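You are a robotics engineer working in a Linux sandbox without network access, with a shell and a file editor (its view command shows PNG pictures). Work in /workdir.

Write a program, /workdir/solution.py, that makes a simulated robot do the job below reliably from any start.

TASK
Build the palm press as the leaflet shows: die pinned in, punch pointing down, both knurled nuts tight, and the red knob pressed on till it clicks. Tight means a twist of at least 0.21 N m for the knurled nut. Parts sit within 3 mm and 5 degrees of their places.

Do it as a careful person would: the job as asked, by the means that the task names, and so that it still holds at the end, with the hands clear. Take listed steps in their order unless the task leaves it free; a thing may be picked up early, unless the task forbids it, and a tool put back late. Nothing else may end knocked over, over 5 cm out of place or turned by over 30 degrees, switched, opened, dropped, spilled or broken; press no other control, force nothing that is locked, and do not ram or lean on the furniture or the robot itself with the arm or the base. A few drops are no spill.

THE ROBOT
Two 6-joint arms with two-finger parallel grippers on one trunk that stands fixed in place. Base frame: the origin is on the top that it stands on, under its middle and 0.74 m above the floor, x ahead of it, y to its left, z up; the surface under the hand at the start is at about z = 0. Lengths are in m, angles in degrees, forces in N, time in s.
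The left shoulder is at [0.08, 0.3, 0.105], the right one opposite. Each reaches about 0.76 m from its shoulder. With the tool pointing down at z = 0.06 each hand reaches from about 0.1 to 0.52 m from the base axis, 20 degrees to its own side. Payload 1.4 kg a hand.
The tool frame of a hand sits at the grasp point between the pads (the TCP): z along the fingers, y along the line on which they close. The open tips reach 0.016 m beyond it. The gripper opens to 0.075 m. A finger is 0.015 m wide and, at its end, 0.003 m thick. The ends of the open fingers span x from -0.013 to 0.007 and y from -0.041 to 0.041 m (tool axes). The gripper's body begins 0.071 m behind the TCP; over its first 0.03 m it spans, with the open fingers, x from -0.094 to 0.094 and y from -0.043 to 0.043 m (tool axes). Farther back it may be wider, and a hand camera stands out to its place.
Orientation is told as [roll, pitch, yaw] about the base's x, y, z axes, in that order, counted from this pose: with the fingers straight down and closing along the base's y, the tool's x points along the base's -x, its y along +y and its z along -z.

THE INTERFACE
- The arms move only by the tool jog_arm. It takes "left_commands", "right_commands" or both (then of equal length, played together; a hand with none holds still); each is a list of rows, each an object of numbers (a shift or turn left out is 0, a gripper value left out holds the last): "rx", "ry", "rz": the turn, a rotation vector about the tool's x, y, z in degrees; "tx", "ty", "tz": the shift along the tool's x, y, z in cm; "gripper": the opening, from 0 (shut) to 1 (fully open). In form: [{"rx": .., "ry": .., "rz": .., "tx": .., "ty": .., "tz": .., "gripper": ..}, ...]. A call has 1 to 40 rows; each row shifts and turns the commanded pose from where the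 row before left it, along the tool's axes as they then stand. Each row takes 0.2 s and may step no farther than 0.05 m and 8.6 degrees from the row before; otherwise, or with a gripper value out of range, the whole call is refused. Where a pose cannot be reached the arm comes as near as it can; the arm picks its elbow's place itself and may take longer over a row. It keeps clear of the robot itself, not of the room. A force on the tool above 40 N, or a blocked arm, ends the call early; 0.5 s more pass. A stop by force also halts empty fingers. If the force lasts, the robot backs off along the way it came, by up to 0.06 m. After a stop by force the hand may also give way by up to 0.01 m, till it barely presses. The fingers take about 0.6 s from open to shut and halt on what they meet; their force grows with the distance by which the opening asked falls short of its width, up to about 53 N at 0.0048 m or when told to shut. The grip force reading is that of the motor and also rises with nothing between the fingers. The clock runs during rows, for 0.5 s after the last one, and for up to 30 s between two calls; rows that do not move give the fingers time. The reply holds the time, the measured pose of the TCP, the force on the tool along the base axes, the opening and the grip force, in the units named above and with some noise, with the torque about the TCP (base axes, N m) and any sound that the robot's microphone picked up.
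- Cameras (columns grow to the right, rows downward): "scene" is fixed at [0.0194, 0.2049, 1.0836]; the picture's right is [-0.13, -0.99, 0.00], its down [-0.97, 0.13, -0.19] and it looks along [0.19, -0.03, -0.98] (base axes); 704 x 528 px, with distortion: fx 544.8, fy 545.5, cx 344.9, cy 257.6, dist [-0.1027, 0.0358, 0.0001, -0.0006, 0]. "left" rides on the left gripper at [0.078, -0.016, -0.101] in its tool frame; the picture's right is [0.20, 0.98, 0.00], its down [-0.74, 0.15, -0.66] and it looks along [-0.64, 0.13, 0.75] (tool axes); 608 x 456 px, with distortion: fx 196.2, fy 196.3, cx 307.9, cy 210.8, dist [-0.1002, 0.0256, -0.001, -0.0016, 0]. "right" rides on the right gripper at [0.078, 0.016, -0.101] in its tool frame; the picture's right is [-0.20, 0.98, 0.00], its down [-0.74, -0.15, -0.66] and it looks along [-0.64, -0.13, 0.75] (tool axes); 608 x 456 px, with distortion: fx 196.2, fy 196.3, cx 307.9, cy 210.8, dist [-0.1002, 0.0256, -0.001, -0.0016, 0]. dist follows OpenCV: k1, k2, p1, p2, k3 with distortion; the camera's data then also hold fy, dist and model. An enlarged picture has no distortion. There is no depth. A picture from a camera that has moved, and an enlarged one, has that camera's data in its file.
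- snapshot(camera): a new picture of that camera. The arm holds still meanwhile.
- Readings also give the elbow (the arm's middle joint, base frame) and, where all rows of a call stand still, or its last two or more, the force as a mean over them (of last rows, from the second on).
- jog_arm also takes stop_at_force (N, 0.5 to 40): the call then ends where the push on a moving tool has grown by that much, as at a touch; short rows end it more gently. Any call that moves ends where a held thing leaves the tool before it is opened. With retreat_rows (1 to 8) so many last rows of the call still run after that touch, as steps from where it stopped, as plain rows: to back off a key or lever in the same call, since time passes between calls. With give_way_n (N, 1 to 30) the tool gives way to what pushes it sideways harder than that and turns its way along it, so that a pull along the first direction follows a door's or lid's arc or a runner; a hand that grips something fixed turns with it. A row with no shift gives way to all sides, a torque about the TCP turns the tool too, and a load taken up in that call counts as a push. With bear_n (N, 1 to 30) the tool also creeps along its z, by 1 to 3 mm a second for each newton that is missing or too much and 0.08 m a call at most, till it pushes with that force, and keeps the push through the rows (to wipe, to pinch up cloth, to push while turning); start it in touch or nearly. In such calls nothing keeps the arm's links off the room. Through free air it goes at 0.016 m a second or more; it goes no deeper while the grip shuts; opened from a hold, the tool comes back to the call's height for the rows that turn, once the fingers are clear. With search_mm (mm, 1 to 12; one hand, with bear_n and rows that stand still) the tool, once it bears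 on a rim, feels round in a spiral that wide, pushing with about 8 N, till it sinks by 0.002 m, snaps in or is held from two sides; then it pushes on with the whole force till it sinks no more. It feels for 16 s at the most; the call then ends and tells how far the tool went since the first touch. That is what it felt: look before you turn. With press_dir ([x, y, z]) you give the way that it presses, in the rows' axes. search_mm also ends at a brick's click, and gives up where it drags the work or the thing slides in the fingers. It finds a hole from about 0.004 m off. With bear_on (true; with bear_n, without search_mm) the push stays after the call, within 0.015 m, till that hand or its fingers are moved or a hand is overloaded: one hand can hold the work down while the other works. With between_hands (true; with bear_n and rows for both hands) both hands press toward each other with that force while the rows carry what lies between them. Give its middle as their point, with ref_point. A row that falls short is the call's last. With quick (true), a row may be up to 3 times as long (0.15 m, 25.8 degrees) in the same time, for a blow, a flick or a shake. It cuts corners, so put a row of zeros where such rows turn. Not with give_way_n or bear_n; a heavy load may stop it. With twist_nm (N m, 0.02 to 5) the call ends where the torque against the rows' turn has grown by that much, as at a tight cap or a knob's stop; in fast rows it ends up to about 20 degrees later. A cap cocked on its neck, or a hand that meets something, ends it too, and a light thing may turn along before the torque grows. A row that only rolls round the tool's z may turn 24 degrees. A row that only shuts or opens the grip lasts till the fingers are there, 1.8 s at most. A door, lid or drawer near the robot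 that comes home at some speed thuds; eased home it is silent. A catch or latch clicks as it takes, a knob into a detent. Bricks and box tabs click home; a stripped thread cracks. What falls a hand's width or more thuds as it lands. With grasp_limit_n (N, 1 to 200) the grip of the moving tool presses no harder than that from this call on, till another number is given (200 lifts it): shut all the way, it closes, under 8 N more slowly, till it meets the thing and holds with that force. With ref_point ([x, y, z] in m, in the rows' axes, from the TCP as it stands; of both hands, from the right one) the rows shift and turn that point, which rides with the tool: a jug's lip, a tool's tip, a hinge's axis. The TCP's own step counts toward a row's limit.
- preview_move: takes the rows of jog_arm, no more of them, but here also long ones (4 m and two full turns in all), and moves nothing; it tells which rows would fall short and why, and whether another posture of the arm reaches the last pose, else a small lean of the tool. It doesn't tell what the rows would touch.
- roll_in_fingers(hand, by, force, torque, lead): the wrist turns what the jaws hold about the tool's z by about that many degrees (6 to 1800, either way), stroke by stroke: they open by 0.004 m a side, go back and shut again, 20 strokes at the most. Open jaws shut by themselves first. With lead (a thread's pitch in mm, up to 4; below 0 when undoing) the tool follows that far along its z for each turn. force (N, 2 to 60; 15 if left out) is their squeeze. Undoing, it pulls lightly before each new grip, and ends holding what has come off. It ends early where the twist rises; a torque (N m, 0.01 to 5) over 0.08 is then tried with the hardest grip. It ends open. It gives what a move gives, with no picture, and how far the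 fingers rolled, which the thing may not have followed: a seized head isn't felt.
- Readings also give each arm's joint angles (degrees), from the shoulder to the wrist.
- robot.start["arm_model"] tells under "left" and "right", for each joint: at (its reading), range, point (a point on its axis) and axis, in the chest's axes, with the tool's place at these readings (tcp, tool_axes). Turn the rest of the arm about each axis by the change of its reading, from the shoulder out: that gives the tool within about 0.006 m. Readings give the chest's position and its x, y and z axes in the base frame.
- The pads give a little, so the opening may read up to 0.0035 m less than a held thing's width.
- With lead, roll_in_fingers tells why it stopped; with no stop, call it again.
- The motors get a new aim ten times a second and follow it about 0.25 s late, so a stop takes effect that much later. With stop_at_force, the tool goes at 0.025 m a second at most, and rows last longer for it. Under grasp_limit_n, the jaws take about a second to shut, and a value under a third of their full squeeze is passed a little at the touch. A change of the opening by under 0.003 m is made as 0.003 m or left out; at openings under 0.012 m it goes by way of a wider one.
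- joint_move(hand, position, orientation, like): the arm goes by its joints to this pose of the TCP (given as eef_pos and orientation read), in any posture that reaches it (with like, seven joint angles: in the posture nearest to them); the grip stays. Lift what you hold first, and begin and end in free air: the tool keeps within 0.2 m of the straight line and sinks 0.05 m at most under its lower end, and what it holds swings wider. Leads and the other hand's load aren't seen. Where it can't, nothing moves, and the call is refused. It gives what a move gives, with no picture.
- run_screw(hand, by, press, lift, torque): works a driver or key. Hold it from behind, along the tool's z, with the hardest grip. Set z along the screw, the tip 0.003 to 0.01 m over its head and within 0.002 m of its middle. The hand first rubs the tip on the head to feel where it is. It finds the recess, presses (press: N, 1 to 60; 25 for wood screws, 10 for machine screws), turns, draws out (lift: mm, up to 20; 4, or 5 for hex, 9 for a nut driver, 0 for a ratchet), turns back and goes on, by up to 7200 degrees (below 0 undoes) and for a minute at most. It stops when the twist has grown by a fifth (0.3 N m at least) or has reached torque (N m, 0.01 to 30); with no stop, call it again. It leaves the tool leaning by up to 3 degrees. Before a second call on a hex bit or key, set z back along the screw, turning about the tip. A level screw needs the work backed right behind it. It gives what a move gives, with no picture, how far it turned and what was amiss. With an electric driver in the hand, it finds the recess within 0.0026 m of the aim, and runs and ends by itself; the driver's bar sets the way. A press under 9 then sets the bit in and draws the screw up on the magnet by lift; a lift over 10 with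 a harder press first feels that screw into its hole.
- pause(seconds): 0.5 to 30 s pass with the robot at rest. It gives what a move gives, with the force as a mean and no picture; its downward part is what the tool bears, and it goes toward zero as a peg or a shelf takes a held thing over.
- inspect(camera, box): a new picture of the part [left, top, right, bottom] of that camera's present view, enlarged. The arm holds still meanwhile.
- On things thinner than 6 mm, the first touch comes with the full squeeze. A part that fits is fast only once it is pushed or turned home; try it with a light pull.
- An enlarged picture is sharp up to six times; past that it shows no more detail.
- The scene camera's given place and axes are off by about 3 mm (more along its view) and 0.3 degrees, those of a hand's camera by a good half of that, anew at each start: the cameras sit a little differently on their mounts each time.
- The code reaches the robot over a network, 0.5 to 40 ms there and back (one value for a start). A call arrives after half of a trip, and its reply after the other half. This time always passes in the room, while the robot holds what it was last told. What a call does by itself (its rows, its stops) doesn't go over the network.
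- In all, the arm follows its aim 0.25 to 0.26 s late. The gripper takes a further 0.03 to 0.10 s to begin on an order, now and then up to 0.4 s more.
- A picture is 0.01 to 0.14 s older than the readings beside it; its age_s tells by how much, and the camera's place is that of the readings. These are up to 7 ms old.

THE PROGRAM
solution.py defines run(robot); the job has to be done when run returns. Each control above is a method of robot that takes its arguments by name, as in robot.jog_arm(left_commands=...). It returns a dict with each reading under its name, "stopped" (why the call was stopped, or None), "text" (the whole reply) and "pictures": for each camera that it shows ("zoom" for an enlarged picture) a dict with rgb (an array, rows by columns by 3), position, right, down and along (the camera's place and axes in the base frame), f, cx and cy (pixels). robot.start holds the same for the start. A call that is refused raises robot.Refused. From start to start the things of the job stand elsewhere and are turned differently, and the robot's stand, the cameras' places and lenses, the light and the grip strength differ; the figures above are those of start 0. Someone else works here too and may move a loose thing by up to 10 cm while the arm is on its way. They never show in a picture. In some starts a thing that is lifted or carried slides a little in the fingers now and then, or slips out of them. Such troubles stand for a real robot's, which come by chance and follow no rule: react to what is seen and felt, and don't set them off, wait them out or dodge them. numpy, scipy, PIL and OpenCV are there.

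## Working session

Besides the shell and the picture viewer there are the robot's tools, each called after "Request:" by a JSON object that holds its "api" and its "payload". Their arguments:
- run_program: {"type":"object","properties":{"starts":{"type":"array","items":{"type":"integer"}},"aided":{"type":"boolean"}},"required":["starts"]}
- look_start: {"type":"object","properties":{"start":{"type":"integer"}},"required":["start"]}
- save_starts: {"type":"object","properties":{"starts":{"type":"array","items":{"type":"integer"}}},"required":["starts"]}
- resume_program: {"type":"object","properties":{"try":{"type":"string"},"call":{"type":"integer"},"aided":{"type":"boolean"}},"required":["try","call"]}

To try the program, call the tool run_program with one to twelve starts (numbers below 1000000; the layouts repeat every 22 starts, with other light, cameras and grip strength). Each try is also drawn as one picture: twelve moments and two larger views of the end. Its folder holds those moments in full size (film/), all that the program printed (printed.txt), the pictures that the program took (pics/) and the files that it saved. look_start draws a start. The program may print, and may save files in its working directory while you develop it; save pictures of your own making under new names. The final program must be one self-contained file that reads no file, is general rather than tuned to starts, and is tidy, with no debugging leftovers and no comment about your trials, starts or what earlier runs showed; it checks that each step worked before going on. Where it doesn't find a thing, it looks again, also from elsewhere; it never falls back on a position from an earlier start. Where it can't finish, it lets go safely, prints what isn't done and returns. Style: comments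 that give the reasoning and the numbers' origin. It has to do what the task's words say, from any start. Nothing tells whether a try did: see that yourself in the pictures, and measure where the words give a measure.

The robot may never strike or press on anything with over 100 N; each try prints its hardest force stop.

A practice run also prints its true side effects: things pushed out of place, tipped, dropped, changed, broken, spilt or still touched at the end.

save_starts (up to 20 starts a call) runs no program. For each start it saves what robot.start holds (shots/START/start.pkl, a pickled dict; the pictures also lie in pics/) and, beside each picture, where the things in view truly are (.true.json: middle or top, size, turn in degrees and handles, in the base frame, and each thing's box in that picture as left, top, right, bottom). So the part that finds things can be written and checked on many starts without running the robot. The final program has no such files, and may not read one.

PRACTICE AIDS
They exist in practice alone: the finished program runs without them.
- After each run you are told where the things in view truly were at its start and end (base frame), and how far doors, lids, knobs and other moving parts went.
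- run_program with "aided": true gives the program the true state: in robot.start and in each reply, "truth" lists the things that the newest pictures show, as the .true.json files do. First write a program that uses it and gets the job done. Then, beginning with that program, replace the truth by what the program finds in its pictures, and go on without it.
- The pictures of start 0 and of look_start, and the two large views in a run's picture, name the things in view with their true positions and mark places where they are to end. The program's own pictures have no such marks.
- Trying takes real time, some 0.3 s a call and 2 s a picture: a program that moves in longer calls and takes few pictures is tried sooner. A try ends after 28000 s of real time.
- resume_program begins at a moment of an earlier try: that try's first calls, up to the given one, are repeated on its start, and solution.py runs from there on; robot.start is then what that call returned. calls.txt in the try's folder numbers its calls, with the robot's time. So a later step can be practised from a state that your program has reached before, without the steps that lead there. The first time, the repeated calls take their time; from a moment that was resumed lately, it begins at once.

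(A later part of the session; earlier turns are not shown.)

```bash
cd /workdir/dev; cat src/55_finding.py; cat o_pc.py; head -c 1200 ../runs/053_start195/calls.txt
```

```text
# ---------------------------------------------------------------- finding things on the table

CELL = 2 * MM
TABLE_TOP = np.moveaxis(np.mgrid[-0.06:0.68:CELL, -0.68:0.62:CELL, 0.01:0.011], 0, -1)[:, :, 0]
# A thing's score is the sum of two shares: of its paint and edges, and of the edges that fit within
# a pixel. From LIKELY on it is kept, and from SURE on it needs no second look.
LIKELY, SURE = 1.0, 1.27


def among_things(table, camera, picture, *but):
    """Tell the picture what stands in its view: the things known for sure and the robot itself."""
    things = [thing for thing in table.standing(*but) if thing.score > SURE] + MAST
    for arm in table.arms:
        things += table.bodies(arm)[:1] if arm is camera else table.bodies(arm, PARKED)
        if arm.held and arm.held not in but:
            things.append(Thing(arm.held.kind, arm.pose @ arm.grip))
    picture.hiders = picture.hiders + [(thing.kind.solids, thing.T) for thing in things]
    return picture


def ways_to_lie(kind, rest):
    """This rest at each heading, 12 degrees apart, that looks different."""
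    still = kind.round and abs(rest[2, 2]) > 0.99
    half = any(abs((rest @ alike @ inv(rest))[2, 2] - 1) < 0.01 for alike in kind.alike[1:])
    return [spin(yaw * DEG) @ rest for yaw in ((0,) if still else range(0, 180 if half else 360, 12))]


def guesses(table, view, patch, kinds, whole):
    """Each way in which one of the kinds could lie so that its paint, or the `whole`, makes this patch."""
    pixel, area = view.project(patch.mean(0)), len(patch) * CELL ** 2
    for kind in kinds:
        # Parts are laid out upright, but for the ram plate, which tips off its narrow punch.
        rests = kind.rests if kind in table.astray or kind is RAM else kind.rests[:1]
        floors = (0, PLATE_TOP * MM) if kind in table.astray else (0,)
        for (number, rest), floor in itertools.product(enumerate(rests), floors):
            for T in ways_to_lie(kind, raised(rest, floor)):
                shape = apply(T, kind.corners if whole else kind.painted)
                middle = (shape.min(0) + shape.max(0)) / 2
                move = view.on_level(pixel, middle[2])[0] - middle
                shadow = view.on_level(view.project(shape + move), patch[:, 2].mean())[:, :2]
                # Part of it may be hidden, or it may run together with a neighbour.
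                if (0.3 < area / cv2.contourArea(cv2.convexHull(np.float32(shadow))) < 3
                        and (kind not in PARTS or from_arms(move) < 0.6 and abs(table.floor(move) - floor) < MM)):
                    yield number > 0, Thing(kind, pose(at=move) @ T)


def doubt_of(T, across, yaw):
    """The covariance of a lying thing's pose; height and lean are open where it is propped up."""
    propped = np.abs(T[2, :3]).max() < np.cos(3 * DEG)
    return spread(across, 4, 5, yaw) if propped else spread(across, 1, 0.5, yaw)


def in_view(picture, kind, T):
    """1 if three quarters of the thing show. A few edges of a hidden thing may fit by chance."""
    return min(picture.shows(apply(T, kind.skin)).mean() / 0.75, 1)


def best_of(picture, finds):
    """The find with the best score; between close ones of its kind the picture's details decide."""
    if not finds:
        return None
    best = max(finds, key=lambda thing: thing.score)
    close = [thing for thing in finds if thing.kind is best.kind and thing.score > best.score - 0.3]
    chosen = max(close, key=lambda thing: evidence(thing.kind.solids, thing.T, picture))
    if any(thing.kind is not best.kind and thing.score > best.score - 0.15 for thing in finds):
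        chosen.score = min(chosen.score, SURE - 0.01)   # another kind fits as well, so it needs a second look
    return chosen


def best_guess(picture, options, slide, tries=2):
    """The option that the picture bears out best, after each has been slid and fitted; or None."""
    clues, slid, fitted = {}, [], []
    for thing in options:
        kind = thing.kind
        if kind not in clues:
            clues[kind] = Clues(picture, thing.middle, kind.radius / 25)
        slid.append((*clues[kind].slide(kind, thing.T, slide), kind))
    slid.sort(key=lambda result: -result[0])
    slid = sorted(((merit * in_view(picture, kind, T), T, kind) for merit, T, kind in slid[:20]),
                  key=lambda result: -result[0])
    for kind in clues:
        for merit, T, _ in [result for result in slid if result[2] is kind][:tries]:
            if merit > max(0.25, 0.7 * slid[0][0]):
                start = clues[kind].slide(kind, T, 4 * MM)[1]
                reaches = np.array([4, 3, 2, 1.2]) / clues[kind].scale
                doubt = spread(15, 15, 5, 6) if picture.rough else doubt_of(T, 6, 6)
                T, agreement, _ = fit(kind.solids, start, [picture], doubt,
                                      [*np.maximum(reaches, 3), 3, 2], kind.middle)
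                score = (clues[kind].match(kind, T, 1)[0] + agreement) * in_view(picture, kind, T)
                sunk = apply(start, kind.corners)[:, 2].min() - apply(T, kind.corners)[:, 2].min()
                if T[2, :3] @ start[2, :3] > np.cos(15 * DEG) and (sunk < 5 * MM or picture.rough):
                    fitted.append(Thing(kind, T, float(score)))
    if options: note("guess", picture, *((lambda t: (t.kind, t.T))(max(fitted, key=lambda t: t.score)) if fitted else ()), n=len(options), best=sorted([(round(t.score, 2), t.kind.name) for t in fitted])[::-1][:3], at=options[0].middle)
    return best_of(picture, fitted)


def suspicion(table, thing):
    """What to take off a find's score where chance fits are common."""
    # The white margin of the leaflet, with its printed lines, looks like a pale part on its side.
    at_leaflet = thing.kind.paint == "pale" and abs(thing.T[2, 2]) < np.cos(20 * DEG) and any(
        leaflet.distance(thing.skin).min() < 8 * MM for leaflet in table.best(LEAFLET))
    again = any(other.kind is thing.kind and norm(other.middle - thing.middle) < 20 * MM for other in table.disproved)
    return 0.4 * at_leaflet + 0.25 * again


def admit(table, thing):
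    """Take a find into the list of things, unless a better one takes the same room."""
    if thing is None or thing.score < LIKELY:
        return False
    rivals = [other for other in table.standing() if other.overlaps(thing)]
    if any(rival.score >= thing.score or rival.built or rival is table.base for rival in rivals):
        return False
    table.things = [other for other in table.things if other not in rivals] + [thing]
    return True


def find_leaflet(table, pictures):
    """Try the leaflet all over the far table: bright paper, a dark green panel, darker table round it.

    Its upper half is left out, since the wall behind is as bright.
    """
    rest = LEAFLET.rests[0]
    paper = np.array([(0, y, z) for y in range(-200, 201, 50) for z in (6, 95, 140)])
    panel = np.array([(0, y, z) for y in (-168, -140, -100, -73) for z in (19, 48, 76)])
    around = np.array([(0, y, -14) for y in range(-200, 201, 50)] + [(0, y, z) for y in (222, -222) for z in (10, 30)])
    places, yaws = np.mgrid[0.4:0.66:0.008, -0.4:0.4:0.01, 0:1].reshape(3, -1).T, np.arange(-30, 31, 3) * DEG
    merit = np.zeros((len(yaws), len(places)))
    for picture in pictures:
        bright = ramp(picture.smooth.sum(2) / picture.grey.sum(), 1.1, 1.5)
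        green = paints(picture.smooth, picture.grey, 40)["green"]
        for (k, yaw), (points, image) in itertools.product(
                enumerate(yaws), ((paper, bright), (panel, (green + 1 - bright) / 2), (around, 1 - bright))):
            pixels = np.float32(picture.project(apply(spin(yaw) @ rest, points * MM) + places[:, None]))
            merit[k] += cv2.remap(image, pixels, None, cv2.INTER_LINEAR, borderValue=0.3).mean(1) / 3 / len(pictures)
    # Plain table under a plain wall reaches two thirds.
    if merit.max() > 0.74:
        k, n = np.unravel_index(merit.argmax(), merit.shape)
        T = fit(LEAFLET.solids, pose(rz(yaws[k]), places[n]) @ rest, pictures, spread(6, 0.5, 0.5, 2),
                (6, 4, 3, 2), LEAFLET.middle)[0]
        note("leaflet", pictures[1], LEAFLET, T, merit=merit.max(), at=apply(T, LEAFLET.middle))
        table.things.append(Thing(LEAFLET, T))


def identify(table, camera, wide, paint, patch, kinds):
    """What makes this patch of paint, if anything known does. Upright things are tried first."""
    if paint is None:
        kinds = [kind for kind in lacking(table, kinds) if kind in table.astray]
    options = list(guesses(table, wide, patch, [kind for kind in kinds if paint in (kind.paint, None)], paint is None))
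    if not options:
        return None
    points = np.vstack([patch[::5], *(thing.corners for _, thing in options)])
    picture = among_things(table, camera, camera.look(points))
    keep_patch(picture, paint or "blot", patch)
    slide, finds = 0.8 * np.linalg.norm(patch - patch.mean(0), axis=1).max() + 4 * MM, []
    for tipped in (False, True):
        if found := best_guess(picture, [thing for other, thing in options if other == tipped], slide, 2 + 2 * tipped):
            found.score -= suspicion(table, found)
            if found.score > SURE + 0.15 and found.kind not in table.astray and not tipped:
                return found
            finds.append(found)
    return best_of(picture, finds)


def find_rod(table, camera, block):
    """The rod is hard to see by its paint, so try it in each of the block's two holes."""
    options = [Thing(ROD, block.T @ shift(x * MM, 0, 6 * MM)) for x in (26.5, -26.5)]
    if all(in_view(camera.view(), ROD, rod.T) == 1 for rod in options):
        picture = among_things(table, camera, camera.look(np.vstack([rod.corners for rod in options])), block)
        picture.hiders.append(([Box((-50, 50), (-25, 25), (0, 21))], block.T))
        admit(table, best_guess(picture, options, 3 * MM))


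def survey(table, camera, kinds=LOOSE):
    """Add the things that show in this camera's view. Returns the places that were not made out."""
    wide = among_things(table, camera, camera.snapshot())
    keep_patch(wide, None, None)
    kinds = [kind for kind in kinds if sum(thing.built for thing in table.best(kind)) < kind.count]
    # What has fallen may lie on the plate of the press as well, so that is searched just over its top.
    ground = TABLE_TOP.copy()
    thorough = table.astray & set(lacking(table, kinds))
    if thorough:
        ground[table.floor(ground) > 0, 2] = (PLATE_TOP + 1) * MM
    pixels = wide.project(ground).astype(np.float32)
    # A hand's camera judges nothing from a view that is flatter than 30 degrees.
    rays = ground - wide.eye
    framed = (((pixels > 2) & (pixels < wide.size - 3)).all(2) & (rays @ wide.T[:3, 2] > 0)
              & (np.linalg.norm(rays[..., :2], axis=2) < (2.5 if camera is table.scene else 1.75) * wide.eye[2]))
    if table.base:
        framed &= ground[..., 1] < table.base.T[1, 3] + LEFT_EDGE
    image = cv2.remap(wide.rgb, pixels, None, cv2.INTER_LINEAR, borderMode=cv2.BORDER_REPLICATE)
    image, unsure = cv2.blur(np.float32(image), (2, 2)), []
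    masks = paints(image, wide.grey, 70 * MM / CELL)
    if thorough:
        # Paint does not show a white part in sunlight, or the dark rod.
        masks[None] = blots(image, 50 * MM / CELL)
    for paint, sure in masks.items():
        left, changed = (sure > 0.5) & framed & ((paint != "green") | (table.floor(ground) == 0)), True
        for _ in range(12):
            if changed:
                covered = left.copy()
                covered[left] = ~wide.shows(ground[left])
                left &= cv2.dilate(np.uint8(covered), np.ones((5, 5), np.uint8)) == 0
                # Slivers along known things go; holes and shadows within one thing are bridged.
                left = cv2.morphologyEx(np.uint8(left), cv2.MORPH_OPEN, np.ones((3, 3), np.uint8)) > 0
                labels = cv2.connectedComponents(cv2.dilate(np.uint8(left), np.ones((3, 3), np.uint8)))[1]
            patch = left & (labels == np.bincount(labels[left], minlength=1).argmax())
            if patch.sum() < 15:
                break
            found = identify(table, camera, wide, paint, ground[patch], kinds)
            changed = admit(table, found)
            if changed:
                wide.hiders.append((found.kind.solids, found.T))
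            else:
                left &= ~patch
            if found and 0.6 < found.score < SURE:
                unsure.append(np.r_[found.middle[:2], table.floor(found.middle) + 12 * MM])
    for block in table.best(BLOCK) if ROD in lacking(table, kinds) else ():
        find_rod(table, camera, block)
    return unsure


def lacking(table, kinds):
    """Those of the kinds of which not every one has been seen for sure."""
    return [kind for kind in kinds if sum(thing.score > SURE for thing in table.best(kind)) < kind.count]


def lookouts(table):
    """Postures with the hand about 0.2 m high and bent down as far as it goes, swung as far as the mast."""
    for arm, swing, (shoulder, elbow), roll in itertools.product(
            table.arms, range(-105, 91, 15), ((-25, 106), (10, 70)), (-100, -50, 0, 50, 100)):
        yield arm, np.array([swing, shoulder, elbow, 84, 90, roll]) * DEG


def well_seen(table, arm, q, spots):
    """Which spots of the table the hand's camera sees steeply and near enough from joint angles q."""
    view = among_things(table, arm, arm.view(arm.error.tool(q)[0]))
    rays = spots - view.eye
    near = np.linalg.norm(rays[:, :2], axis=1) < 1.5 * view.eye[2]
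    near[near] = view.shows(spots[near], 25) & view.shows(spots[near] + 30 * MM * UP, 25)
    return near


def look_over(table, kinds, centre=(0.25, 0), radius=1.0):
    """Survey the table round this point, from lookout after lookout, till these kinds are found."""
    spots = TABLE_TOP[5::20, 5::20].reshape(-1, 3)
    spots = spots + np.outer(table.floor(spots) + 2 * MM, UP)
    spots = spots[(np.linalg.norm(spots[:, :2] - centre[:2], axis=1) < radius)
                  & (from_arms(spots) < 0.56) & (from_arms(spots) > 0.06)
                  & (spots[:, 1] < table.base.T[1, 3] + LEFT_EDGE)]
    options = [(arm, q + table.random.normal(0, 1.5 * DEG, 6) * [3, 1, 1, 0, 0, 3])
               for arm, q in lookouts(table) if arm.held is None]
    least, doubted = max(len(spots) // 100, 1), []
    for _ in range(12):
        sure = [thing for thing in table.standing() if thing.score > SURE]
        spots = spots[nearest(spots[:, None], sure + MAST) > 10 * MM]
        if not lacking(table, kinds) or not len(spots):
            break
        seen = [well_seen(table, arm, q, spots).sum() for arm, q in options]
        for k in np.argsort(seen)[::-1]:
            arm, q = options[k]
            if table.clearance(arm, q, FULL_GAP, table.standing())[0] > 25 * MM:
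                break
        if seen[k] < least:
            break
        del options[k]
        try:
            table.travel(arm, q, FULL_GAP)
        except NoWay:
            continue
        unsure = survey(table, arm)
        note("lookout", side=arm.side, q=str(np.round(q / DEG)), gain=int(seen[k]), of=len(spots), lack=[k.name for k in lacking(table, kinds)])
        spots = spots[~well_seen(table, arm, q, spots)]
        # What was not made out gets a second look, from elsewhere.
        for place in unsure:
            if sum(norm(place - other) < 30 * MM for other in doubted) < 2:
                doubted.append(place)
                spots = np.vstack([spots, np.tile(place, (8, 1))])
    if not lacking(table, PARTS):
        table.things = [thing for thing in table.things if thing in table.best(thing.kind)]
import sys,os
run=sys.argv[1];f='/workdir/runs/'+run
calls=[l.split() for l in open(f+'/calls.txt')]
pc=[int(c[0]) for c in calls if c[3] in('inspect','snapshot')]
files=sorted((x for x in os.listdir(f+'/pics') if x.endswith('.png') and not x.startswith('000_')),key=lambda x:int(x.split('_')[0]))
assert len(pc)==len(files),(len(pc),len(files))
m=dict(zip(pc,files))
print(*(f+'/pics/'+m[n] for a in sys.argv[2:] for n in (range(int(a.split('-')[0]),int(a.split('-')[-1])+1)) if n in m))
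1 3.6 s jog_arm
2 6.9 s jog_arm
3 7.0 s snapshot
4 7.2 s inspect
5 8.7 s joint_move
6 14.5 s jog_arm
7 14.5 s inspect
8 17.8 s jog_arm
9 17.8 s inspect
10 20.9 s jog_arm
11 20.9 s inspect
12 24.8 s jog_arm
13 24.8 s inspect
14 27.7 s jog_arm
15 27.8 s inspect
16 30.5 s jog_arm
17 30.5 s inspect
18 33.5 s jog_arm
19 33.5 s inspect
20 37.5 s jog_arm
21 37.5 s inspect
22 44.3 s jog_arm
23 45.0 s joint_move
24 48.8 s jog_arm
25 48.8 s inspect
26 51.9 s jog_arm
27 52.0 s inspect
28 54.8 s jog_arm
29 54.9 s inspect
30 58.7 s jog_arm
31 58.7 s inspect
32 61.8 s jog_arm
33 61.8 s inspect
34 64.4 s jog_arm
35 64.4 s inspect
36 67.4 s jog_arm
37 67.4 s inspect
38 71.3 s jog_arm
39 71.3 s inspect
40 73.8 s jog_arm
41 73.8 s snapshot
42 77.4 s jog_arm
43 78.1 s joint_move
44 81.7 s jog_arm
45 81.7 s snapshot
46 87.9 s jog_arm
47 88.6 s joint_move
48 95.5 s jog_arm
49 95.6 s snapshot
50 95.8 s inspect
51 96.2 s inspect
52 96.4 s inspect
53 96.9 s inspect
54 97.5 s inspect
55 97.8 s inspect
56 98.0 s inspect
57 98.2 s inspect
58 108.7 s jog_arm
59 108.7 s snapshot
60 108.8 s inspect
61 109.0 s inspect
62 109.2 s inspect
63 110.8 s inspect
64 111.7 s inspect
65 111.9 s inspect
66 112.2 s inspect
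```

```bash
cd /workdir/dev; sed -n 270,384p src/70_handling.py
```

```text
            if value > best.merit:
                name, looked = tuple(np.round((places[k] @ rest)[:3].ravel(), 2)), looked + 1
                if name not in tried and len(tried) < 40:
                    tried[name] = plan_direct(table, thing, places[k] @ rest, seat, seatings).merit
                value *= max(min(tried.get(name, 0) / 0.5, 1), anyway)
                if value > best.merit:
                    best = Plan(value, arm, grip, places[k] @ goal)
                if value > 0.7 * merit:
                    return best
    return best


# ---------------------------------------------------------------- picking up

class NotThere(Trouble):
    """A thing is not where it was taken to be."""

    def __init__(self, text, thing):
        super().__init__(text)
        self.thing = thing


def lookalikes(table, kind, T):
    """What a part seen from afar may turn out to be."""
    middle = apply(T, kind.middle)
    there = shift(*middle[:2], table.floor(middle))
    if kind in (COLLAR, SPRING) and abs(T[2, 2]) > 0.9:
        # From straight above the two look alike; a view from close by shows their heights.
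        return [Thing(twin, there) for twin in (COLLAR, SPRING)]
    if kind is RAM and lean_of(T) > 5 * DEG:
        # The plate shows from afar, but hardly on which side its dark punch is.
        return [Thing(RAM, there @ spin(heading_of(T) + yaw) @ rest) for rest in RAM.rests for yaw in (0, np.pi)]
    if kind in table.astray:
        return [Thing(kind, there @ way) for rest in kind.rests for way in ways_to_lie(kind, rest)]
    return []


def measure_lying(table, arm, thing, covariance, slide):
    """Measure a part from the hand that is about to take it; returns the new covariance."""
    kind = thing.kind
    picture = among_things(table, arm, arm.look(thing.corners, 6 + slide / MM), thing)
    merit, T = Clues(picture, thing.middle, kind.radius / 25).slide(kind, thing.T, slide)
    T, agreement, covariance = max(
        (fit(kind.solids, start, [picture], covariance, (10, 7, 5, 3, 3, 2), kind.middle) for start in (T, thing.T)),
        key=lambda result: result[1])
    keep_lying(picture, kind, T)
    note("lying", picture, kind, T, merit=merit, ag=agreement, moved=between(thing.T, T), at=apply(T, kind.middle))
    if slide > 10 * MM and (others := lookalikes(table, kind, T)):
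        best = best_guess(picture, [Thing(kind, T), *others], 10 * MM, 13)
        if best and best.score > LIKELY and (best.kind is not kind or all(
                (best.T @ alike)[:3, 2] @ T[:3, 2] < 0.98 for alike in kind.alike)):
            thing.kind, thing.T, thing.score = best.kind, best.T, best.score
            raise Trouble(f"from close by it is a {best.kind.name} that leans {lean_of(best.T) / DEG:.0f} degrees")
    if merit + agreement < 0.85:
        raise NotThere(f"the {kind.name} is not where it was seen", thing)
    thing.T = T
    return covariance


def fit_held(picture, kind, T, tool):
    """The pose and agreement of a part last known at T, which may have slid or turned along the pads."""
    reaches = (14, 10, 7, 5, 3, 3, 2)
    best = fit(kind.solids, T, [picture], spread(1.5, 1.0, 1.5, 1.5), reaches, kind.middle)[:2]
    pinch, axes = apply(tool, (0, 0, 9 * MM)), np.kron(np.eye(2), tool[:3, :3])
    along_pads = axes @ np.diag(np.r_[np.array([2, 0.7, 2]) * MM, np.array([1, 3, 1]) * DEG] ** 2) @ axes.T
    slides = np.mgrid[-7:8, -0.6:0.7:0.6, -4:13].reshape(3, -1).T * MM @ tool[:3, :3].T
    tips = [pose(at=pinch) @ pose(turn(tool[:3, 1] * tip * DEG)) @ pose(at=-pinch) for tip in range(-24, 25, 3)]
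    clues, to_beat = Clues(picture, pinch, 0.6 * MM), best[1] + 0.06
    for _, start in sorted((clues.shifted(kind, tip @ T, slides) for tip in tips), key=lambda pair: -pair[0])[:3]:
        slid = fit(kind.solids, start, [picture], along_pads, reaches[1:], apply(inv(start), pinch))[:2]
        # A shift along the view only changes the size a little, so it takes more to be believed.
        ray = (pinch - picture.eye) / norm(pinch - picture.eye)
        merit = slid[1] - 0.02 * abs((apply(slid[0] @ inv(T), pinch) - pinch) @ ray) / MM
        if merit > to_beat:
            best, to_beat = slid, merit
    return best


def measure_held(table, arm):
    """Measure how the part sits in the fingers."""
    thing, tool = arm.held, arm.pose
    kind, thing.T = thing.kind, tool @ arm.grip
    if kind is SPRING:
        # Its coils give no clear edges; its bore leaves 2.5 mm of play on the stud for what it may slide.
        return
    picture = arm.look(thing.corners, 12)
    picture.hiders += [(other.kind.solids, other.T) for other in table.things if other.built or other is table.base]
    T, agreement = fit_held(picture, kind, thing.T, tool)
    note("held", picture, kind, T, ag=agreement, moved=between(thing.T, T), grip=apply(inv(tool) @ T, kind.middle))
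    keep_held(picture, arm, T)
    if agreement < max(0.3, 0.45 * thing.agreement):
        raise Trouble(f"the {kind.name} does not sit in the fingers as it was taken")
    thing.T, thing.agreement, arm.grip = T, agreement, inv(tool) @ T


def pick(table, arm, thing, grip):
    gap = min(grip.width + SPARE_GAP, FULL_GAP)
    table.travel(arm, arm.error.joints(grip.over(thing.T, LIFT))[0], gap)
    covariance = measure_lying(table, arm, thing, doubt_of(thing.T, 5, 4) + spread(0, 1.7, 0.5, 0), 15 * MM)
    arm.line(grip.over(thing.T, 20 * MM))
    if thing.kind is not SPRING:    # from this near its coils would be taken for its rims
        measure_lying(table, arm, thing, covariance + spread(1, 0.5, 0.3, 0.3), 3 * MM)
    try:
        arm.line(grip.over(thing.T, 2 * MM), 6 * MM)
        arm.settle(thing.T @ grip.T, 0.8 * MM)
    except Barred:
        # Next to an arm's foot the last millimetres may be barred; the pads are wide enough for 3.
        if norm(between(thing.T @ grip.T, arm.pose)[:3]) > 3 * MM:
            raise
    before = arm.pose    # DEV
    arm.width = grip.width
    arm.set_gap(grip.width + 3 * MM)
    arm.set_gap(grip.width - SQUEEZE, 3 * MM)
    note("shut", gap=arm.opening, force=arm.reply[arm.side + "_grip_force"], aim=between(thing.T @ grip.T, before),
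         pulled=between(before, arm.pose))
```

```bash
cd /workdir/dev; cat src/45_hand.py; sed -n 1,152p src/40_arm.py | grep -n "SKIN\|def \|LINK" 
```

```text
# ---------------------------------------------------------------- the hand's shape (tool frame)
# From the robot's description, with the wedge of the fingers measured in pictures of the hand.

TIP_DEPTH = 16 * MM


def finger(sign):
    """One finger, in two convex pieces, with its pad in the plane y = 0."""
    def piece(*profile):
        return Wedge([(x, sign * y, z) for x, z in profile
                      for y in (0, np.interp(z, (-48, 0, 16), (26, 8, 3)))])
    return [piece((7, 16), (-7, 16), (-46, -30), (-62, -48), (-62, -64), (7, -64), (7, -48)),
            piece((-46, -30), (-96, -52), (-96, -64), (-46, -64), (-46, -48))]


FINGERS = {sign: finger(sign) for sign in (1, -1)}
FINGER_SKIN = {sign: surface_points(pieces) for sign, pieces in FINGERS.items()}
HAND_BODY = [Box((-96, 8), (-43, 43), (-88, -64)), Box((-96, -70), (-15, 15), (-110, -88)),
             Cylinder(58, (-140, -88), at=(-44, 0))]


def camera_mount(side):
    y = -16 * MIRROR[side]
    return [Box((63, 96), (y - 14, y + 14), (-122, -88)),
            Wedge([(x, middle + dy, z + dz) for x, middle, z in ((-15, 0, -120), (78, y, -110))
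                   for dy in (-5, 5) for dz in (-5, 5)])]


BODY_SKIN = {side: surface_points(HAND_BODY + camera_mount(side), 7 * MM) for side in MIRROR}
LINK_RADIUS = 0.045


def hand_skin(side, gap):
    return np.vstack([FINGER_SKIN[sign] + [0, sign * gap / 2, 0] for sign in FINGERS]
                     + [BODY_SKIN[side]])


def link_points(joints):
    """Centres of the balls that stand for the upper arm, the forearm and the wrist."""
    share = np.linspace(0, 1, 7)[:, None]
    return np.concatenate([joints[:, k, None] + share * (joints[:, k + 1] - joints[:, k])[:, None]
                           for k in range(3)], axis=1)


# ---------------------------------------------------------------- cameras and arms

class Barred(Trouble):
    """The robot keeps the hand short of its aim, to stay clear of itself."""


class Camera:
    def __init__(self, robot, name):
        self.robot, self.name = robot, name
        self.lens = Picture(robot.start["pictures"][name])
        self.grey = table_colour(self.lens)

    def place(self, picture):
        """Give the picture the best known pose of the camera."""
        picture.grey, picture.hiders = self.grey, []
        return picture

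    def view(self):
        """The camera's whole field as it is now, without taking a picture."""
        return self.place(self.lens)

    def snapshot(self):
        return self.place(Picture(self.robot.snapshot(camera=self.name)["pictures"][self.name]))

    def enlarge(self, low, high):
        """The part of the field between two pixels, but enlarged no more than the sharp six times."""
        size = self.lens.size
        half = np.minimum(np.maximum((high - low) / 2, size / 12), size / 2)
        middle = np.clip((low + high) / 2, half, size - half)
        box = [int(v) for v in np.r_[middle - half, middle + half]]
        return self.place(Picture(self.robot.inspect(camera=self.name, box=box)["pictures"]["zoom"]))

    def look(self, points, border=8):
        """An enlarged picture of these points and `border` pixels round them."""
        pixels = np.clip(self.view().project(points), 0, self.lens.size)
        return self.enlarge(pixels.min(0) - border, pixels.max(0) + border)


class Arm(Camera):
    """One arm with its hand and camera. Poses here are true poses, not readings."""

    def __init__(self, robot, side):
        super().__init__(robot, side)
        self.side, self.sounds, self.shunned = side, [], []
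        self.held, self.grip, self.width = None, None, 0.0    # a part, its pose in the tool's frame
        self.take_readings(robot.start)
        self.command = read_pose(robot.start, side)
        self.error = ArmError(side, inv(self.command) @ self.lens.read)
        self.fix = np.eye(4)    # what the last picture showed beyond self.error, good near here
        # Friction: a joint moves only once its command leads it by bias +- slack. These are
        # first guesses; both are learnt from each free move.
        self.bias, self.slack = np.zeros(6), np.array([0.3, 0.55, 0.45, 0.6, 0.45, 0.4]) * DEG

    def take_readings(self, reply):
        self.reply = reply
        self.sounds += re.findall(r"\w+", " ".join(re.findall(r"heard:(.*)", reply.get("text", ""))))
        self.q = inverse(self.side, read_pose(reply, self.side))[0]
        self.opening = reply[self.side + "_finger_gap"]

    @property
    def pose(self):
        return self.fix @ self.error.tool(self.q)[0]

    @property
    def load(self):
        """Points of the held part, in the tool's frame."""
        return None if self.held is None else apply(self.grip, self.held.kind.skin)

    @property
    def holding(self):
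        """The pads give, so the opening reads up to 3.5 mm less than the part's width."""
        return -5 * MM < self.opening - self.width < 2 * MM

    def lifting(self, q, force):
        """How far the commands have to lead the joints q to lift the held part with this force."""
        heights = (forward(self.side, q + 1e-4 * np.eye(7, 6))[0] @ self.grip)[:, 2, 3]
        return force * (heights[:6] - heights[6]) / 1e-4 / STIFFNESS

    def bearing(self, q):
        """The lead that the held part's weight takes."""
        return self.lifting(q, self.held.kind.weight) if self.held else np.zeros(6)

    @property
    def lead(self):
        return inverse(self.side, self.command)[0] - self.q - self.bearing(self.q)

    @property
    def push(self):
        """How far below the hand it is commanded, beyond sag and friction; it gives about 0.85 N a mm."""
        lead = self.lead - self.bias
        heights = forward(self.side, [self.q, self.q + lead - np.clip(lead, -self.slack, self.slack)])[0][:, 2, 3]
        return heights[0] - heights[1]

    def height_over(self, T):
        """How far the held part is above the pose T."""
        return (self.pose @ self.grip)[2, 3] - T[2, 3]

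    def joints(self, T):
        return self.error.joints(inv(self.fix) @ T)

    def view(self, tool=None):
        """The camera's whole field, with the tool as it stands or at this pose."""
        return self.place(self.lens, tool)

    def place(self, picture, tool=None):
        tool = self.pose if tool is None else tool
        picture.T, picture.grey, picture.rough = tool @ self.error.seat(), self.grey, not self.error.sightings
        picture.hiders = [(HAND_BODY, tool)] + [
            (pieces, tool @ shift(y=sign * (self.opening / 2 - MM))) for sign, pieces in FINGERS.items()]
        return picture

    def send(self, aims, gaps=None, **options):
        """Command these joint angles, one row each. Returns why the robot stopped, if it did."""
        rows, now = [], self.command
        aims = np.clip(aims, JOINT_LOW + 0.5 * DEG, JOINT_HIGH - 0.5 * DEG)
        for k, T in enumerate(forward(self.side, aims)[0]):
            step = inv(now) @ T
            pieces = int(max(norm(step[:3, 3]) / 0.048, norm(turn_of(step[:3, :3])) / (8.4 * DEG))) + 1
            for piece in range(pieces):
                goal = nudged(now, between(now, T) / (pieces - piece))
                step, now = inv(now) @ goal, goal
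                numbers = np.r_[step[:3, 3] * 100, turn_of(step[:3, :3]) / DEG]
                row = dict(zip(("tx", "ty", "tz", "rx", "ry", "rz"), map(float, numbers)))
                if gaps is not None:
                    row["gripper"] = float(np.clip(gaps[k] / FULL_GAP, 0, 1))
                rows.append((row, goal))
        for first in range(0, len(rows), 40):
            batch = rows[first:first + 40]
            self.take_readings(self.robot.jog_arm(
                **{self.side + "_commands": [row for row, _ in batch]}, **options))
            self.command = batch[-1][1]
            if why := self.reply["stopped"]:
                self.command = read_pose(self.reply, self.side)
                return why
            if "out of reach" in self.reply["text"]:
                self.go_slack()
                return "out of reach"
        return None

    def with_lead(self, path, free=True):
        """Commands that take the joints along `path` in spite of their friction."""
        q, lead, aims = self.q, self.lead, []
        for goal in path:
            way = np.where(np.abs(goal - q) > 0.04 * DEG, goal - q, 0)
            sense, beyond = np.sign(way), (lead - self.bias) * np.sign(way)
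            # A joint that already pushes the right way keeps its lead, so that errors add up
            # till it moves. One that turns back takes up most of its slack, but not all.
            pushing = (beyond > 0.6 * self.slack) & ((np.abs(way) < 1.5 * DEG) | (not free))
            taken_up = np.where(np.abs(way) < 0.5 * DEG, 0.6, 0.85) * self.slack
            lead = np.where((sense == 0) | pushing, lead, self.bias + sense * taken_up)
            q = q + way
            aims.append(q + lead + self.bearing(q))
        return np.array(aims)

    def follow(self, path, gaps=None, free=True):
        """Move through rows of joint angles; `free` says that the hand touches nothing."""
        path = np.atleast_2d(path)
        if joint_room(path).min() < 0:
            raise Trouble(f"the {self.side} arm cannot reach there")
        before = np.vstack([self.q, path])[max(0, len(path) - 3)]
        # The arm needs two still rows more than a call gives it to come fully to rest.
        rows = [*range(len(path)), -1, -1]
        why = self.send(self.with_lead(path, free)[rows], None if gaps is None else gaps[rows])
        if why:
            raise (Barred if why == "out of reach" else Trouble)(f"the {self.side} arm stopped: {why}")
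        if free:
            moved = np.abs(self.q - before) > 0.25 * DEG
            sense = np.sign(self.q - before)
            surprise = np.where(moved, self.lead - self.bias - sense * self.slack, 0)
            surprise = np.clip(surprise, -DEG, DEG)
            self.bias += 0.4 * surprise
            self.slack = np.clip(self.slack + 0.1 * sense * surprise, 0.1 * DEG, 1.5 * DEG)

    def line(self, T, step=12 * MM, gap=None, free=True):
        """Move the tool straight to T."""
        start = self.pose
        way = between(start, T)
        n = int(max(norm(way[:3]) / step, norm(way[3:]) / (5 * DEG))) + 1
        path = self.joints([nudged(start, way * (k + 1) / n) for k in range(n)])
        self.follow(path, None if gap is None else np.full(n, gap), free)

    def settle(self, T, within, points=((0, 0, 0),)):
        """Nudge the joints till these points of the tool lie within so much of their places.

        Friction leaves each nudge about 0.6 mm off at random, but the arm stays where it stops.
        An arm that is still 4 mm off after two nudges is up against something.
        """
        for nudge in range(8):
            off = np.linalg.norm((apply(self.pose, points) - apply(T, points)) * [1, 1, 0.6], axis=1).max()
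            if off < within:
                return
            if off > 4 * MM and nudge >= 2 and np.abs(self.lead - self.bias).max() > 2 * DEG:
                raise Trouble(f"the {self.side} hand is held {off / MM:.0f} mm off its aim")
            self.follow(self.joints(T))

    def set_gap(self, gap, speed=10 * MM):
        """Move the fingers by `speed` or a little more a row, with the arm still.

        A step of under 3 mm would be left out, or be made by way of a wider opening.
        """
        n = max(int(abs(gap - self.opening) / speed), 1)
        gaps = np.r_[np.linspace(self.opening, gap, n + 1)[1:], gap]
        self.send(np.tile(inverse(self.side, self.command), (n + 1, 1)), gaps)

    def go_slack(self):
        """Command the pose that the hand has: it stops pushing, and the command is known again."""
        self.command = read_pose(self.reply, self.side)
        # Right at the robot's own body this is refused; it is asked again once the hand is clear.
        with contextlib.suppress(self.robot.Refused):
            self.take_readings(self.robot.joint_move(
                hand=self.side, position=self.reply[self.side + "_eef_pos"],
                orientation=self.reply[self.side + "_orientation"],
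                like=self.reply[self.side + "_joint angles"]))

    def feel_for_hole(self):
        """With the held part on a rim: the robot's spiral search, pressing straight down."""
        self.go_slack()
        self.take_readings(self.robot.jog_arm(
            **{self.side + "_commands": [{}] * 3}, bear_n=8, search_mm=4,
            press_dir=[float(v) for v in -self.pose[2, :3]]))
        self.go_slack()
17:def rotations(axis, angles):
28:def forward(side, q):
44:def inverse(side, T):
63:def joint_room(q):
68:def read_pose(reply, side):
87:    def __init__(self, side, mount):
91:    def forget(self):
95:    def foot(self):
98:    def move_world(self, move):
105:    def tool(self, q, terms=None):
120:    def seat(self, terms=None):
124:    def joints(self, T):
135:    def learn(self, q, camera, covariance):
142:        def misfit(scaled):
```

```bash
cd /workdir/dev; awk '{printf "%s:%s:%s ", $1,$2,substr($4,1,4)}' ../runs/053_start195/calls.txt | tr ' ' '\n' | sed -n '350,442p' | tr '\n' ' '; echo; echo; awk '{printf "%s:%s:%s ", $1,$2,substr($4,1,4)}' ../runs/053_start185/calls.txt | tr ' ' '\n' | sed -n '215,470p' | tr '\n' ' '; ls ../runs/053_start195 ../runs/053_start195/film
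```

```text
350:517.2:jog_ 351:518.4:jog_ 352:519.5:jog_ 353:524.1:jog_ 354:524.8:join 355:530.6:jog_ 356:530.6:insp 357:537.3:jog_ 358:538.0:join 359:542.6:jog_ 360:543.7:jog_ 361:544.8:jog_ 362:545.6:join 363:546.7:jog_ 364:547.5:join 365:552.0:jog_ 366:552.7:join 367:558.7:jog_ 368:558.7:insp 369:565.4:jog_ 370:566.1:join 371:572.8:jog_ 372:575.1:jog_ 373:576.3:jog_ 374:577.4:jog_ 375:578.2:join 376:579.3:jog_ 377:580.0:join 378:581.9:jog_ 379:584.0:jog_ 380:585.1:jog_ 381:586.2:jog_ 382:587.0:join 383:588.2:jog_ 384:588.9:join 385:590.7:jog_ 386:592.8:jog_ 387:594.0:jog_ 388:595.1:jog_ 389:595.9:join 390:597.0:jog_ 391:597.8:join 392:599.7:jog_ 393:601.8:jog_ 394:602.9:jog_ 395:604.0:jog_ 396:604.8:join 397:606.0:jog_ 398:606.7:join 399:608.6:jog_ 400:610.7:jog_ 401:611.8:jog_ 402:613.0:jog_ 403:613.7:join 404:614.9:jog_ 405:615.6:join 406:617.4:jog_ 407:619.5:jog_ 408:620.6:jog_ 409:621.8:jog_ 410:622.5:join 411:623.7:jog_ 412:624.4:join 413:626.2:jog_ 414:627.2:jog_ 415:628.0:join 416:629.1:jog_ 417:629.9:join 418:631.7:jog_ 419:633.6:jog_ 420:634.8:jog_ 421:635.9:jog_ 422:636.7:join 423:637.8:jog_ 424:638.5:join 425:640.3:jog_ 426:642.5:jog_ 427:643.6:jog_ 428:644.7:jog_ 429:645.5:join 430:646.6:jog_ 431:647.4:join 432:649.2:jog_ 433:651.1:jog_ 434:652.2:jog_ 435:653.3:jog_ 436:654.1:join 437:655.3:jog_ 438:656.0:join 439:657.6:jog_ 440:659.3:jog_ 441:660.5:jog_ 442:661.6:jog_ 

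215:313.2:insp 216:313.4:insp 217:322.1:jog_ 218:322.8:join 219:326.6:jog_ 220:326.6:insp 221:328.4:jog_ 222:328.5:insp 223:330.3:jog_ 224:331.5:jog_ 225:332.6:jog_ 226:333.8:jog_ 227:334.9:jog_ 228:336.0:jog_ 229:337.1:jog_ 230:338.7:jog_ 231:338.7:insp 232:341.7:jog_ 233:346.7:jog_ 234:346.8:insp 235:347.2:insp 236:347.2:insp 237:347.3:insp 238:348.6:jog_ 239:350.0:jog_ 240:350.0:insp 241:350.5:insp 242:350.5:insp 243:350.5:insp 244:351.9:jog_ 245:353.1:jog_ 246:354.2:jog_ 247:355.3:jog_ 248:356.4:jog_ 249:357.6:jog_ 250:358.7:jog_ 251:360.1:jog_ 252:361.4:jog_ 253:363.1:jog_ 254:364.4:jog_ 255:365.8:jog_ 256:367.1:jog_ 257:369.3:jog_ 258:371.4:jog_ 259:373.6:jog_ 260:375.3:jog_ 261:376.0:jog_ 262:377.1:jog_ 263:380.5:jog_ 264:380.6:insp 265:380.7:insp 266:380.7:insp 267:381.0:insp 268:387.5:jog_ 269:388.2:join 270:394.4:jog_ 271:394.4:insp 272:396.3:jog_ 273:396.3:insp 274:397.9:jog_ 275:399.1:jog_ 276:400.2:jog_ 277:401.6:jog_ 278:401.6:insp 279:404.3:jog_ 280:405.1:join 281:406.2:jog_ 282:407.4:jog_ 283:408.1:join 284:416.1:jog_ 285:416.9:join 286:420.8:jog_ 287:420.9:insp 288:422.6:jog_ 289:422.7:insp 290:424.5:jog_ 291:425.6:jog_ 292:426.8:jog_ 293:428.5:jog_ 294:428.5:insp 295:431.4:jog_ 296:436.4:jog_ 297:436.4:insp 298:436.8:insp 299:436.8:insp 300:436.8:insp 301:438.1:jog_ 302:439.7:jog_ 303:439.7:insp 304:440.0:insp 305:440.1:insp 306:440.1:insp 307:441.4:jog_ 308:442.8:jog_ 309:444.1:jog_ 310:445.8:jog_ 311:447.2:jog_ 312:448.5:jog_ 313:449.9:jog_ 314:451.2:jog_ 315:452.3:jog_ 316:453.5:jog_ 317:454.2:join 318:465.3:jog_ 319:466.1:join 320:466.8:jog_ 321:467.9:jog_ 322:471.5:jog_ 323:471.6:insp 324:471.6:insp 325:471.8:insp 326:477.4:jog_ 327:477.4:insp 328:479.2:jog_ 329:480.8:jog_ 330:481.9:jog_ 331:483.0:jog_ 332:484.5:jog_ 333:487.0:jog_ 334:491.1:jog_ 335:491.1:insp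 336:491.1:insp 337:491.1:insp 338:492.5:jog_ 339:494.0:jog_ 340:494.0:insp 341:494.1:insp 342:494.1:insp 343:495.5:jog_ 344:496.6:jog_ 345:497.7:jog_ 346:498.9:jog_ 347:500.0:jog_ 348:501.1:jog_ 349:502.5:jog_ 350:503.8:jog_ 351:505.6:jog_ 352:506.9:jog_ 353:508.2:jog_ 354:509.6:jog_ 355:510.7:jog_ 356:512.0:jog_ 357:513.2:jog_ 358:514.7:jog_ 359:516.2:jog_ 360:517.8:jog_ 361:519.5:jog_ 362:520.9:jog_ 363:522.2:jog_ 364:523.4:jog_ 365:524.9:jog_ 366:526.5:jog_ 367:528.0:jog_ 368:529.7:jog_ 369:531.1:jog_ 370:532.4:jog_ 371:533.7:jog_ 372:534.9:jog_ 373:537.0:jog_ 374:539.1:jog_ 375:541.3:jog_ 376:543.2:jog_ 377:543.9:jog_ 378:545.1:jog_ 379:548.5:jog_ 380:548.6:insp 381:548.6:insp 382:548.7:insp 383:548.9:insp 384:555.7:jog_ 385:556.4:join 386:562.4:jog_ 387:562.4:snap 388:562.7:insp 389:563.1:insp 390:563.5:insp 391:564.3:insp 392:564.6:insp 393:564.8:insp 394:566.0:insp 395:566.7:insp 396:567.4:insp 397:567.9:insp 398:568.4:insp 399:576.4:jog_ 400:576.4:snap 401:576.6:insp 402:577.1:insp 403:577.4:insp 404:577.9:insp 405:583.5:jog_ 406:584.3:join 407:587.8:jog_ 408:587.8:snap 409:588.1:insp 410:588.2:insp 411:595.6:jog_ 412:595.7:snap 413:596.0:insp 414:597.0:insp 415:597.3:insp 416:597.5:insp 417:597.8:insp 418:598.2:insp 419:598.7:insp 420:599.4:insp 421:599.8:insp 422:600.1:insp 423:600.4:insp 424:600.8:insp 425:601.1:insp 426:601.3:insp 427:601.5:insp 428:601.7:insp 429:601.9:insp 430:609.0:jog_ 431:609.7:join 432:612.9:jog_ 433:612.9:snap 434:613.2:insp 435:614.7:insp 436:616.1:insp 437:616.6:insp 438:616.8:insp 439:616.9:insp 440:617.0:insp 441:617.2:insp 442:622.2:jog_ 443:622.2:snap 444:622.5:insp 445:623.8:insp 446:624.8:insp 447:625.4:insp 448:626.0:insp 449:626.3:insp 450:626.7:insp 451:627.1:insp 452:627.6:insp 453:628.2:insp 454:628.2:insp 455:635.3:jog_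 456:635.4:snap 457:635.6:insp 458:639.6:jog_ 459:640.4:join 460:643.1:jog_ 461:643.1:snap 462:643.5:insp 463:644.3:insp 464:644.6:insp 465:645.0:insp 466:645.5:insp 467:656.4:jog_ 468:657.2:jog_ 469:657.2:snap 470:657.5:insp ../runs/053_start195:
calls.txt
film
film.png
pics
printed.txt
solution.py

../runs/053_start195/film:
00_0s.png
01_21s.png
02_52s.png
03_77s.png
04_118s.png
05_151s.png
06_198s.png
07_279s.png
08_349s.png
09_439s.png
10_543s.png
11_662s.png
```

```bash
cd /workdir/dev; python3 mont.py /workdir/view/a.png 4 380 $(python3 o_pc.py 053_start185 271 273 278 287 289 294 297 303 323 324 325 327 335 340 380 383); python3 mont.py /workdir/view/b.png 3 500 $(python3 o_pc.py 053_start195 340-368 | tr ' ' '\n' | tail -5) ../runs/053_start195/film/10_543s.png; cat mkres.sh; cat t_fresh.py; sed -n 1,133p src/25_things.py | grep -n "COLLAR\|SPRING" 
```

```text
#!/bin/bash
# mkres.sh RUN CALL [steps] [python line run before] : solution.py that goes on from a saved state
cat > t_res.py <<F
def run(robot):
    robot=NOTE['robot']=Rec(robot,limit=2400,calls=$2+1200);NOTE['keep']=True;NOTE['log']=open('log.txt','w');t0=time.process_time()
    table,first=load_state('$1',$2)
    try:
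        ${4:-pass}
        for number,seat in list(enumerate(seats_of(table)))[first:first+${3:-20}]:
            save_state(table,number);build_in(table,seat)
        print('done')
    except (Exception,Watchdog) as e: print('CRASH',repr(e),traceback.format_exc()[-700:])
    print('cpu',round(time.process_time()-t0),'real',round(time.time()-robot.t0))
F
python3 build.py t_res.py
def run(robot):
    st=dict(robot.start);st['pictures']={c:robot.snapshot(camera=c)['pictures'][c] for c in('scene','left','right')};robot.start=st
    robot=NOTE['robot']=Rec(robot,limit=900,calls=700);NOTE['keep']=True;NOTE['log']=open('log.txt','w')
    table=Table(robot);lo=look_over;g=globals()
    for c in table.arms+[table.scene]:
        c.grey=table_colour(Picture(dict(st['pictures'][c.name],**{k:v for k,v in json.load(open('/workdir/runs/048_start172/pics/000_%s.json'%c.name)).items() if k in('position','right','down','along')},rgb=cv2.imread('/workdir/runs/048_start172/pics/000_%s.png'%c.name)[...,::-1].copy())))
    for a in table.arms: a.go_slack()
    def first(table,kinds,*a):
        g['look_over']=lo
        for seat in seats_of(table)[:6]:
            t=Thing(seat.kind,seat.T);t.built=True;table.things.append(t)
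        save_state(table,6)
        lo(table,[k for k in kinds if k is not RAM],*a)
        for t in table.best(RAM): table.lose(t,None)
        table.astray.add(RAM)
    g['look_over']=first
    try:
        set_up(table)
        save_state(table,6)
        for t in table.things: note('thing',kind=t.kind,at=t.middle,yaw=yaw_of(t.T)/DEG)
        build_in(table,seats_of(table)[6])
        print('done')
    except (Exception,Watchdog) as e: print('CRASH',repr(e),traceback.format_exc()[-700:])
66:COLLAR = ring("collar", 21.8, 20, 0.25, "warm")
67:SPRING = ring("spring", 20.5, 40, 1.1, "warm")
102:PARTS = [DIE, PIN, COLLAR, SPRING, RAM, SPACER, CROSSHEAD, NUT, ROD, KNOB]
```

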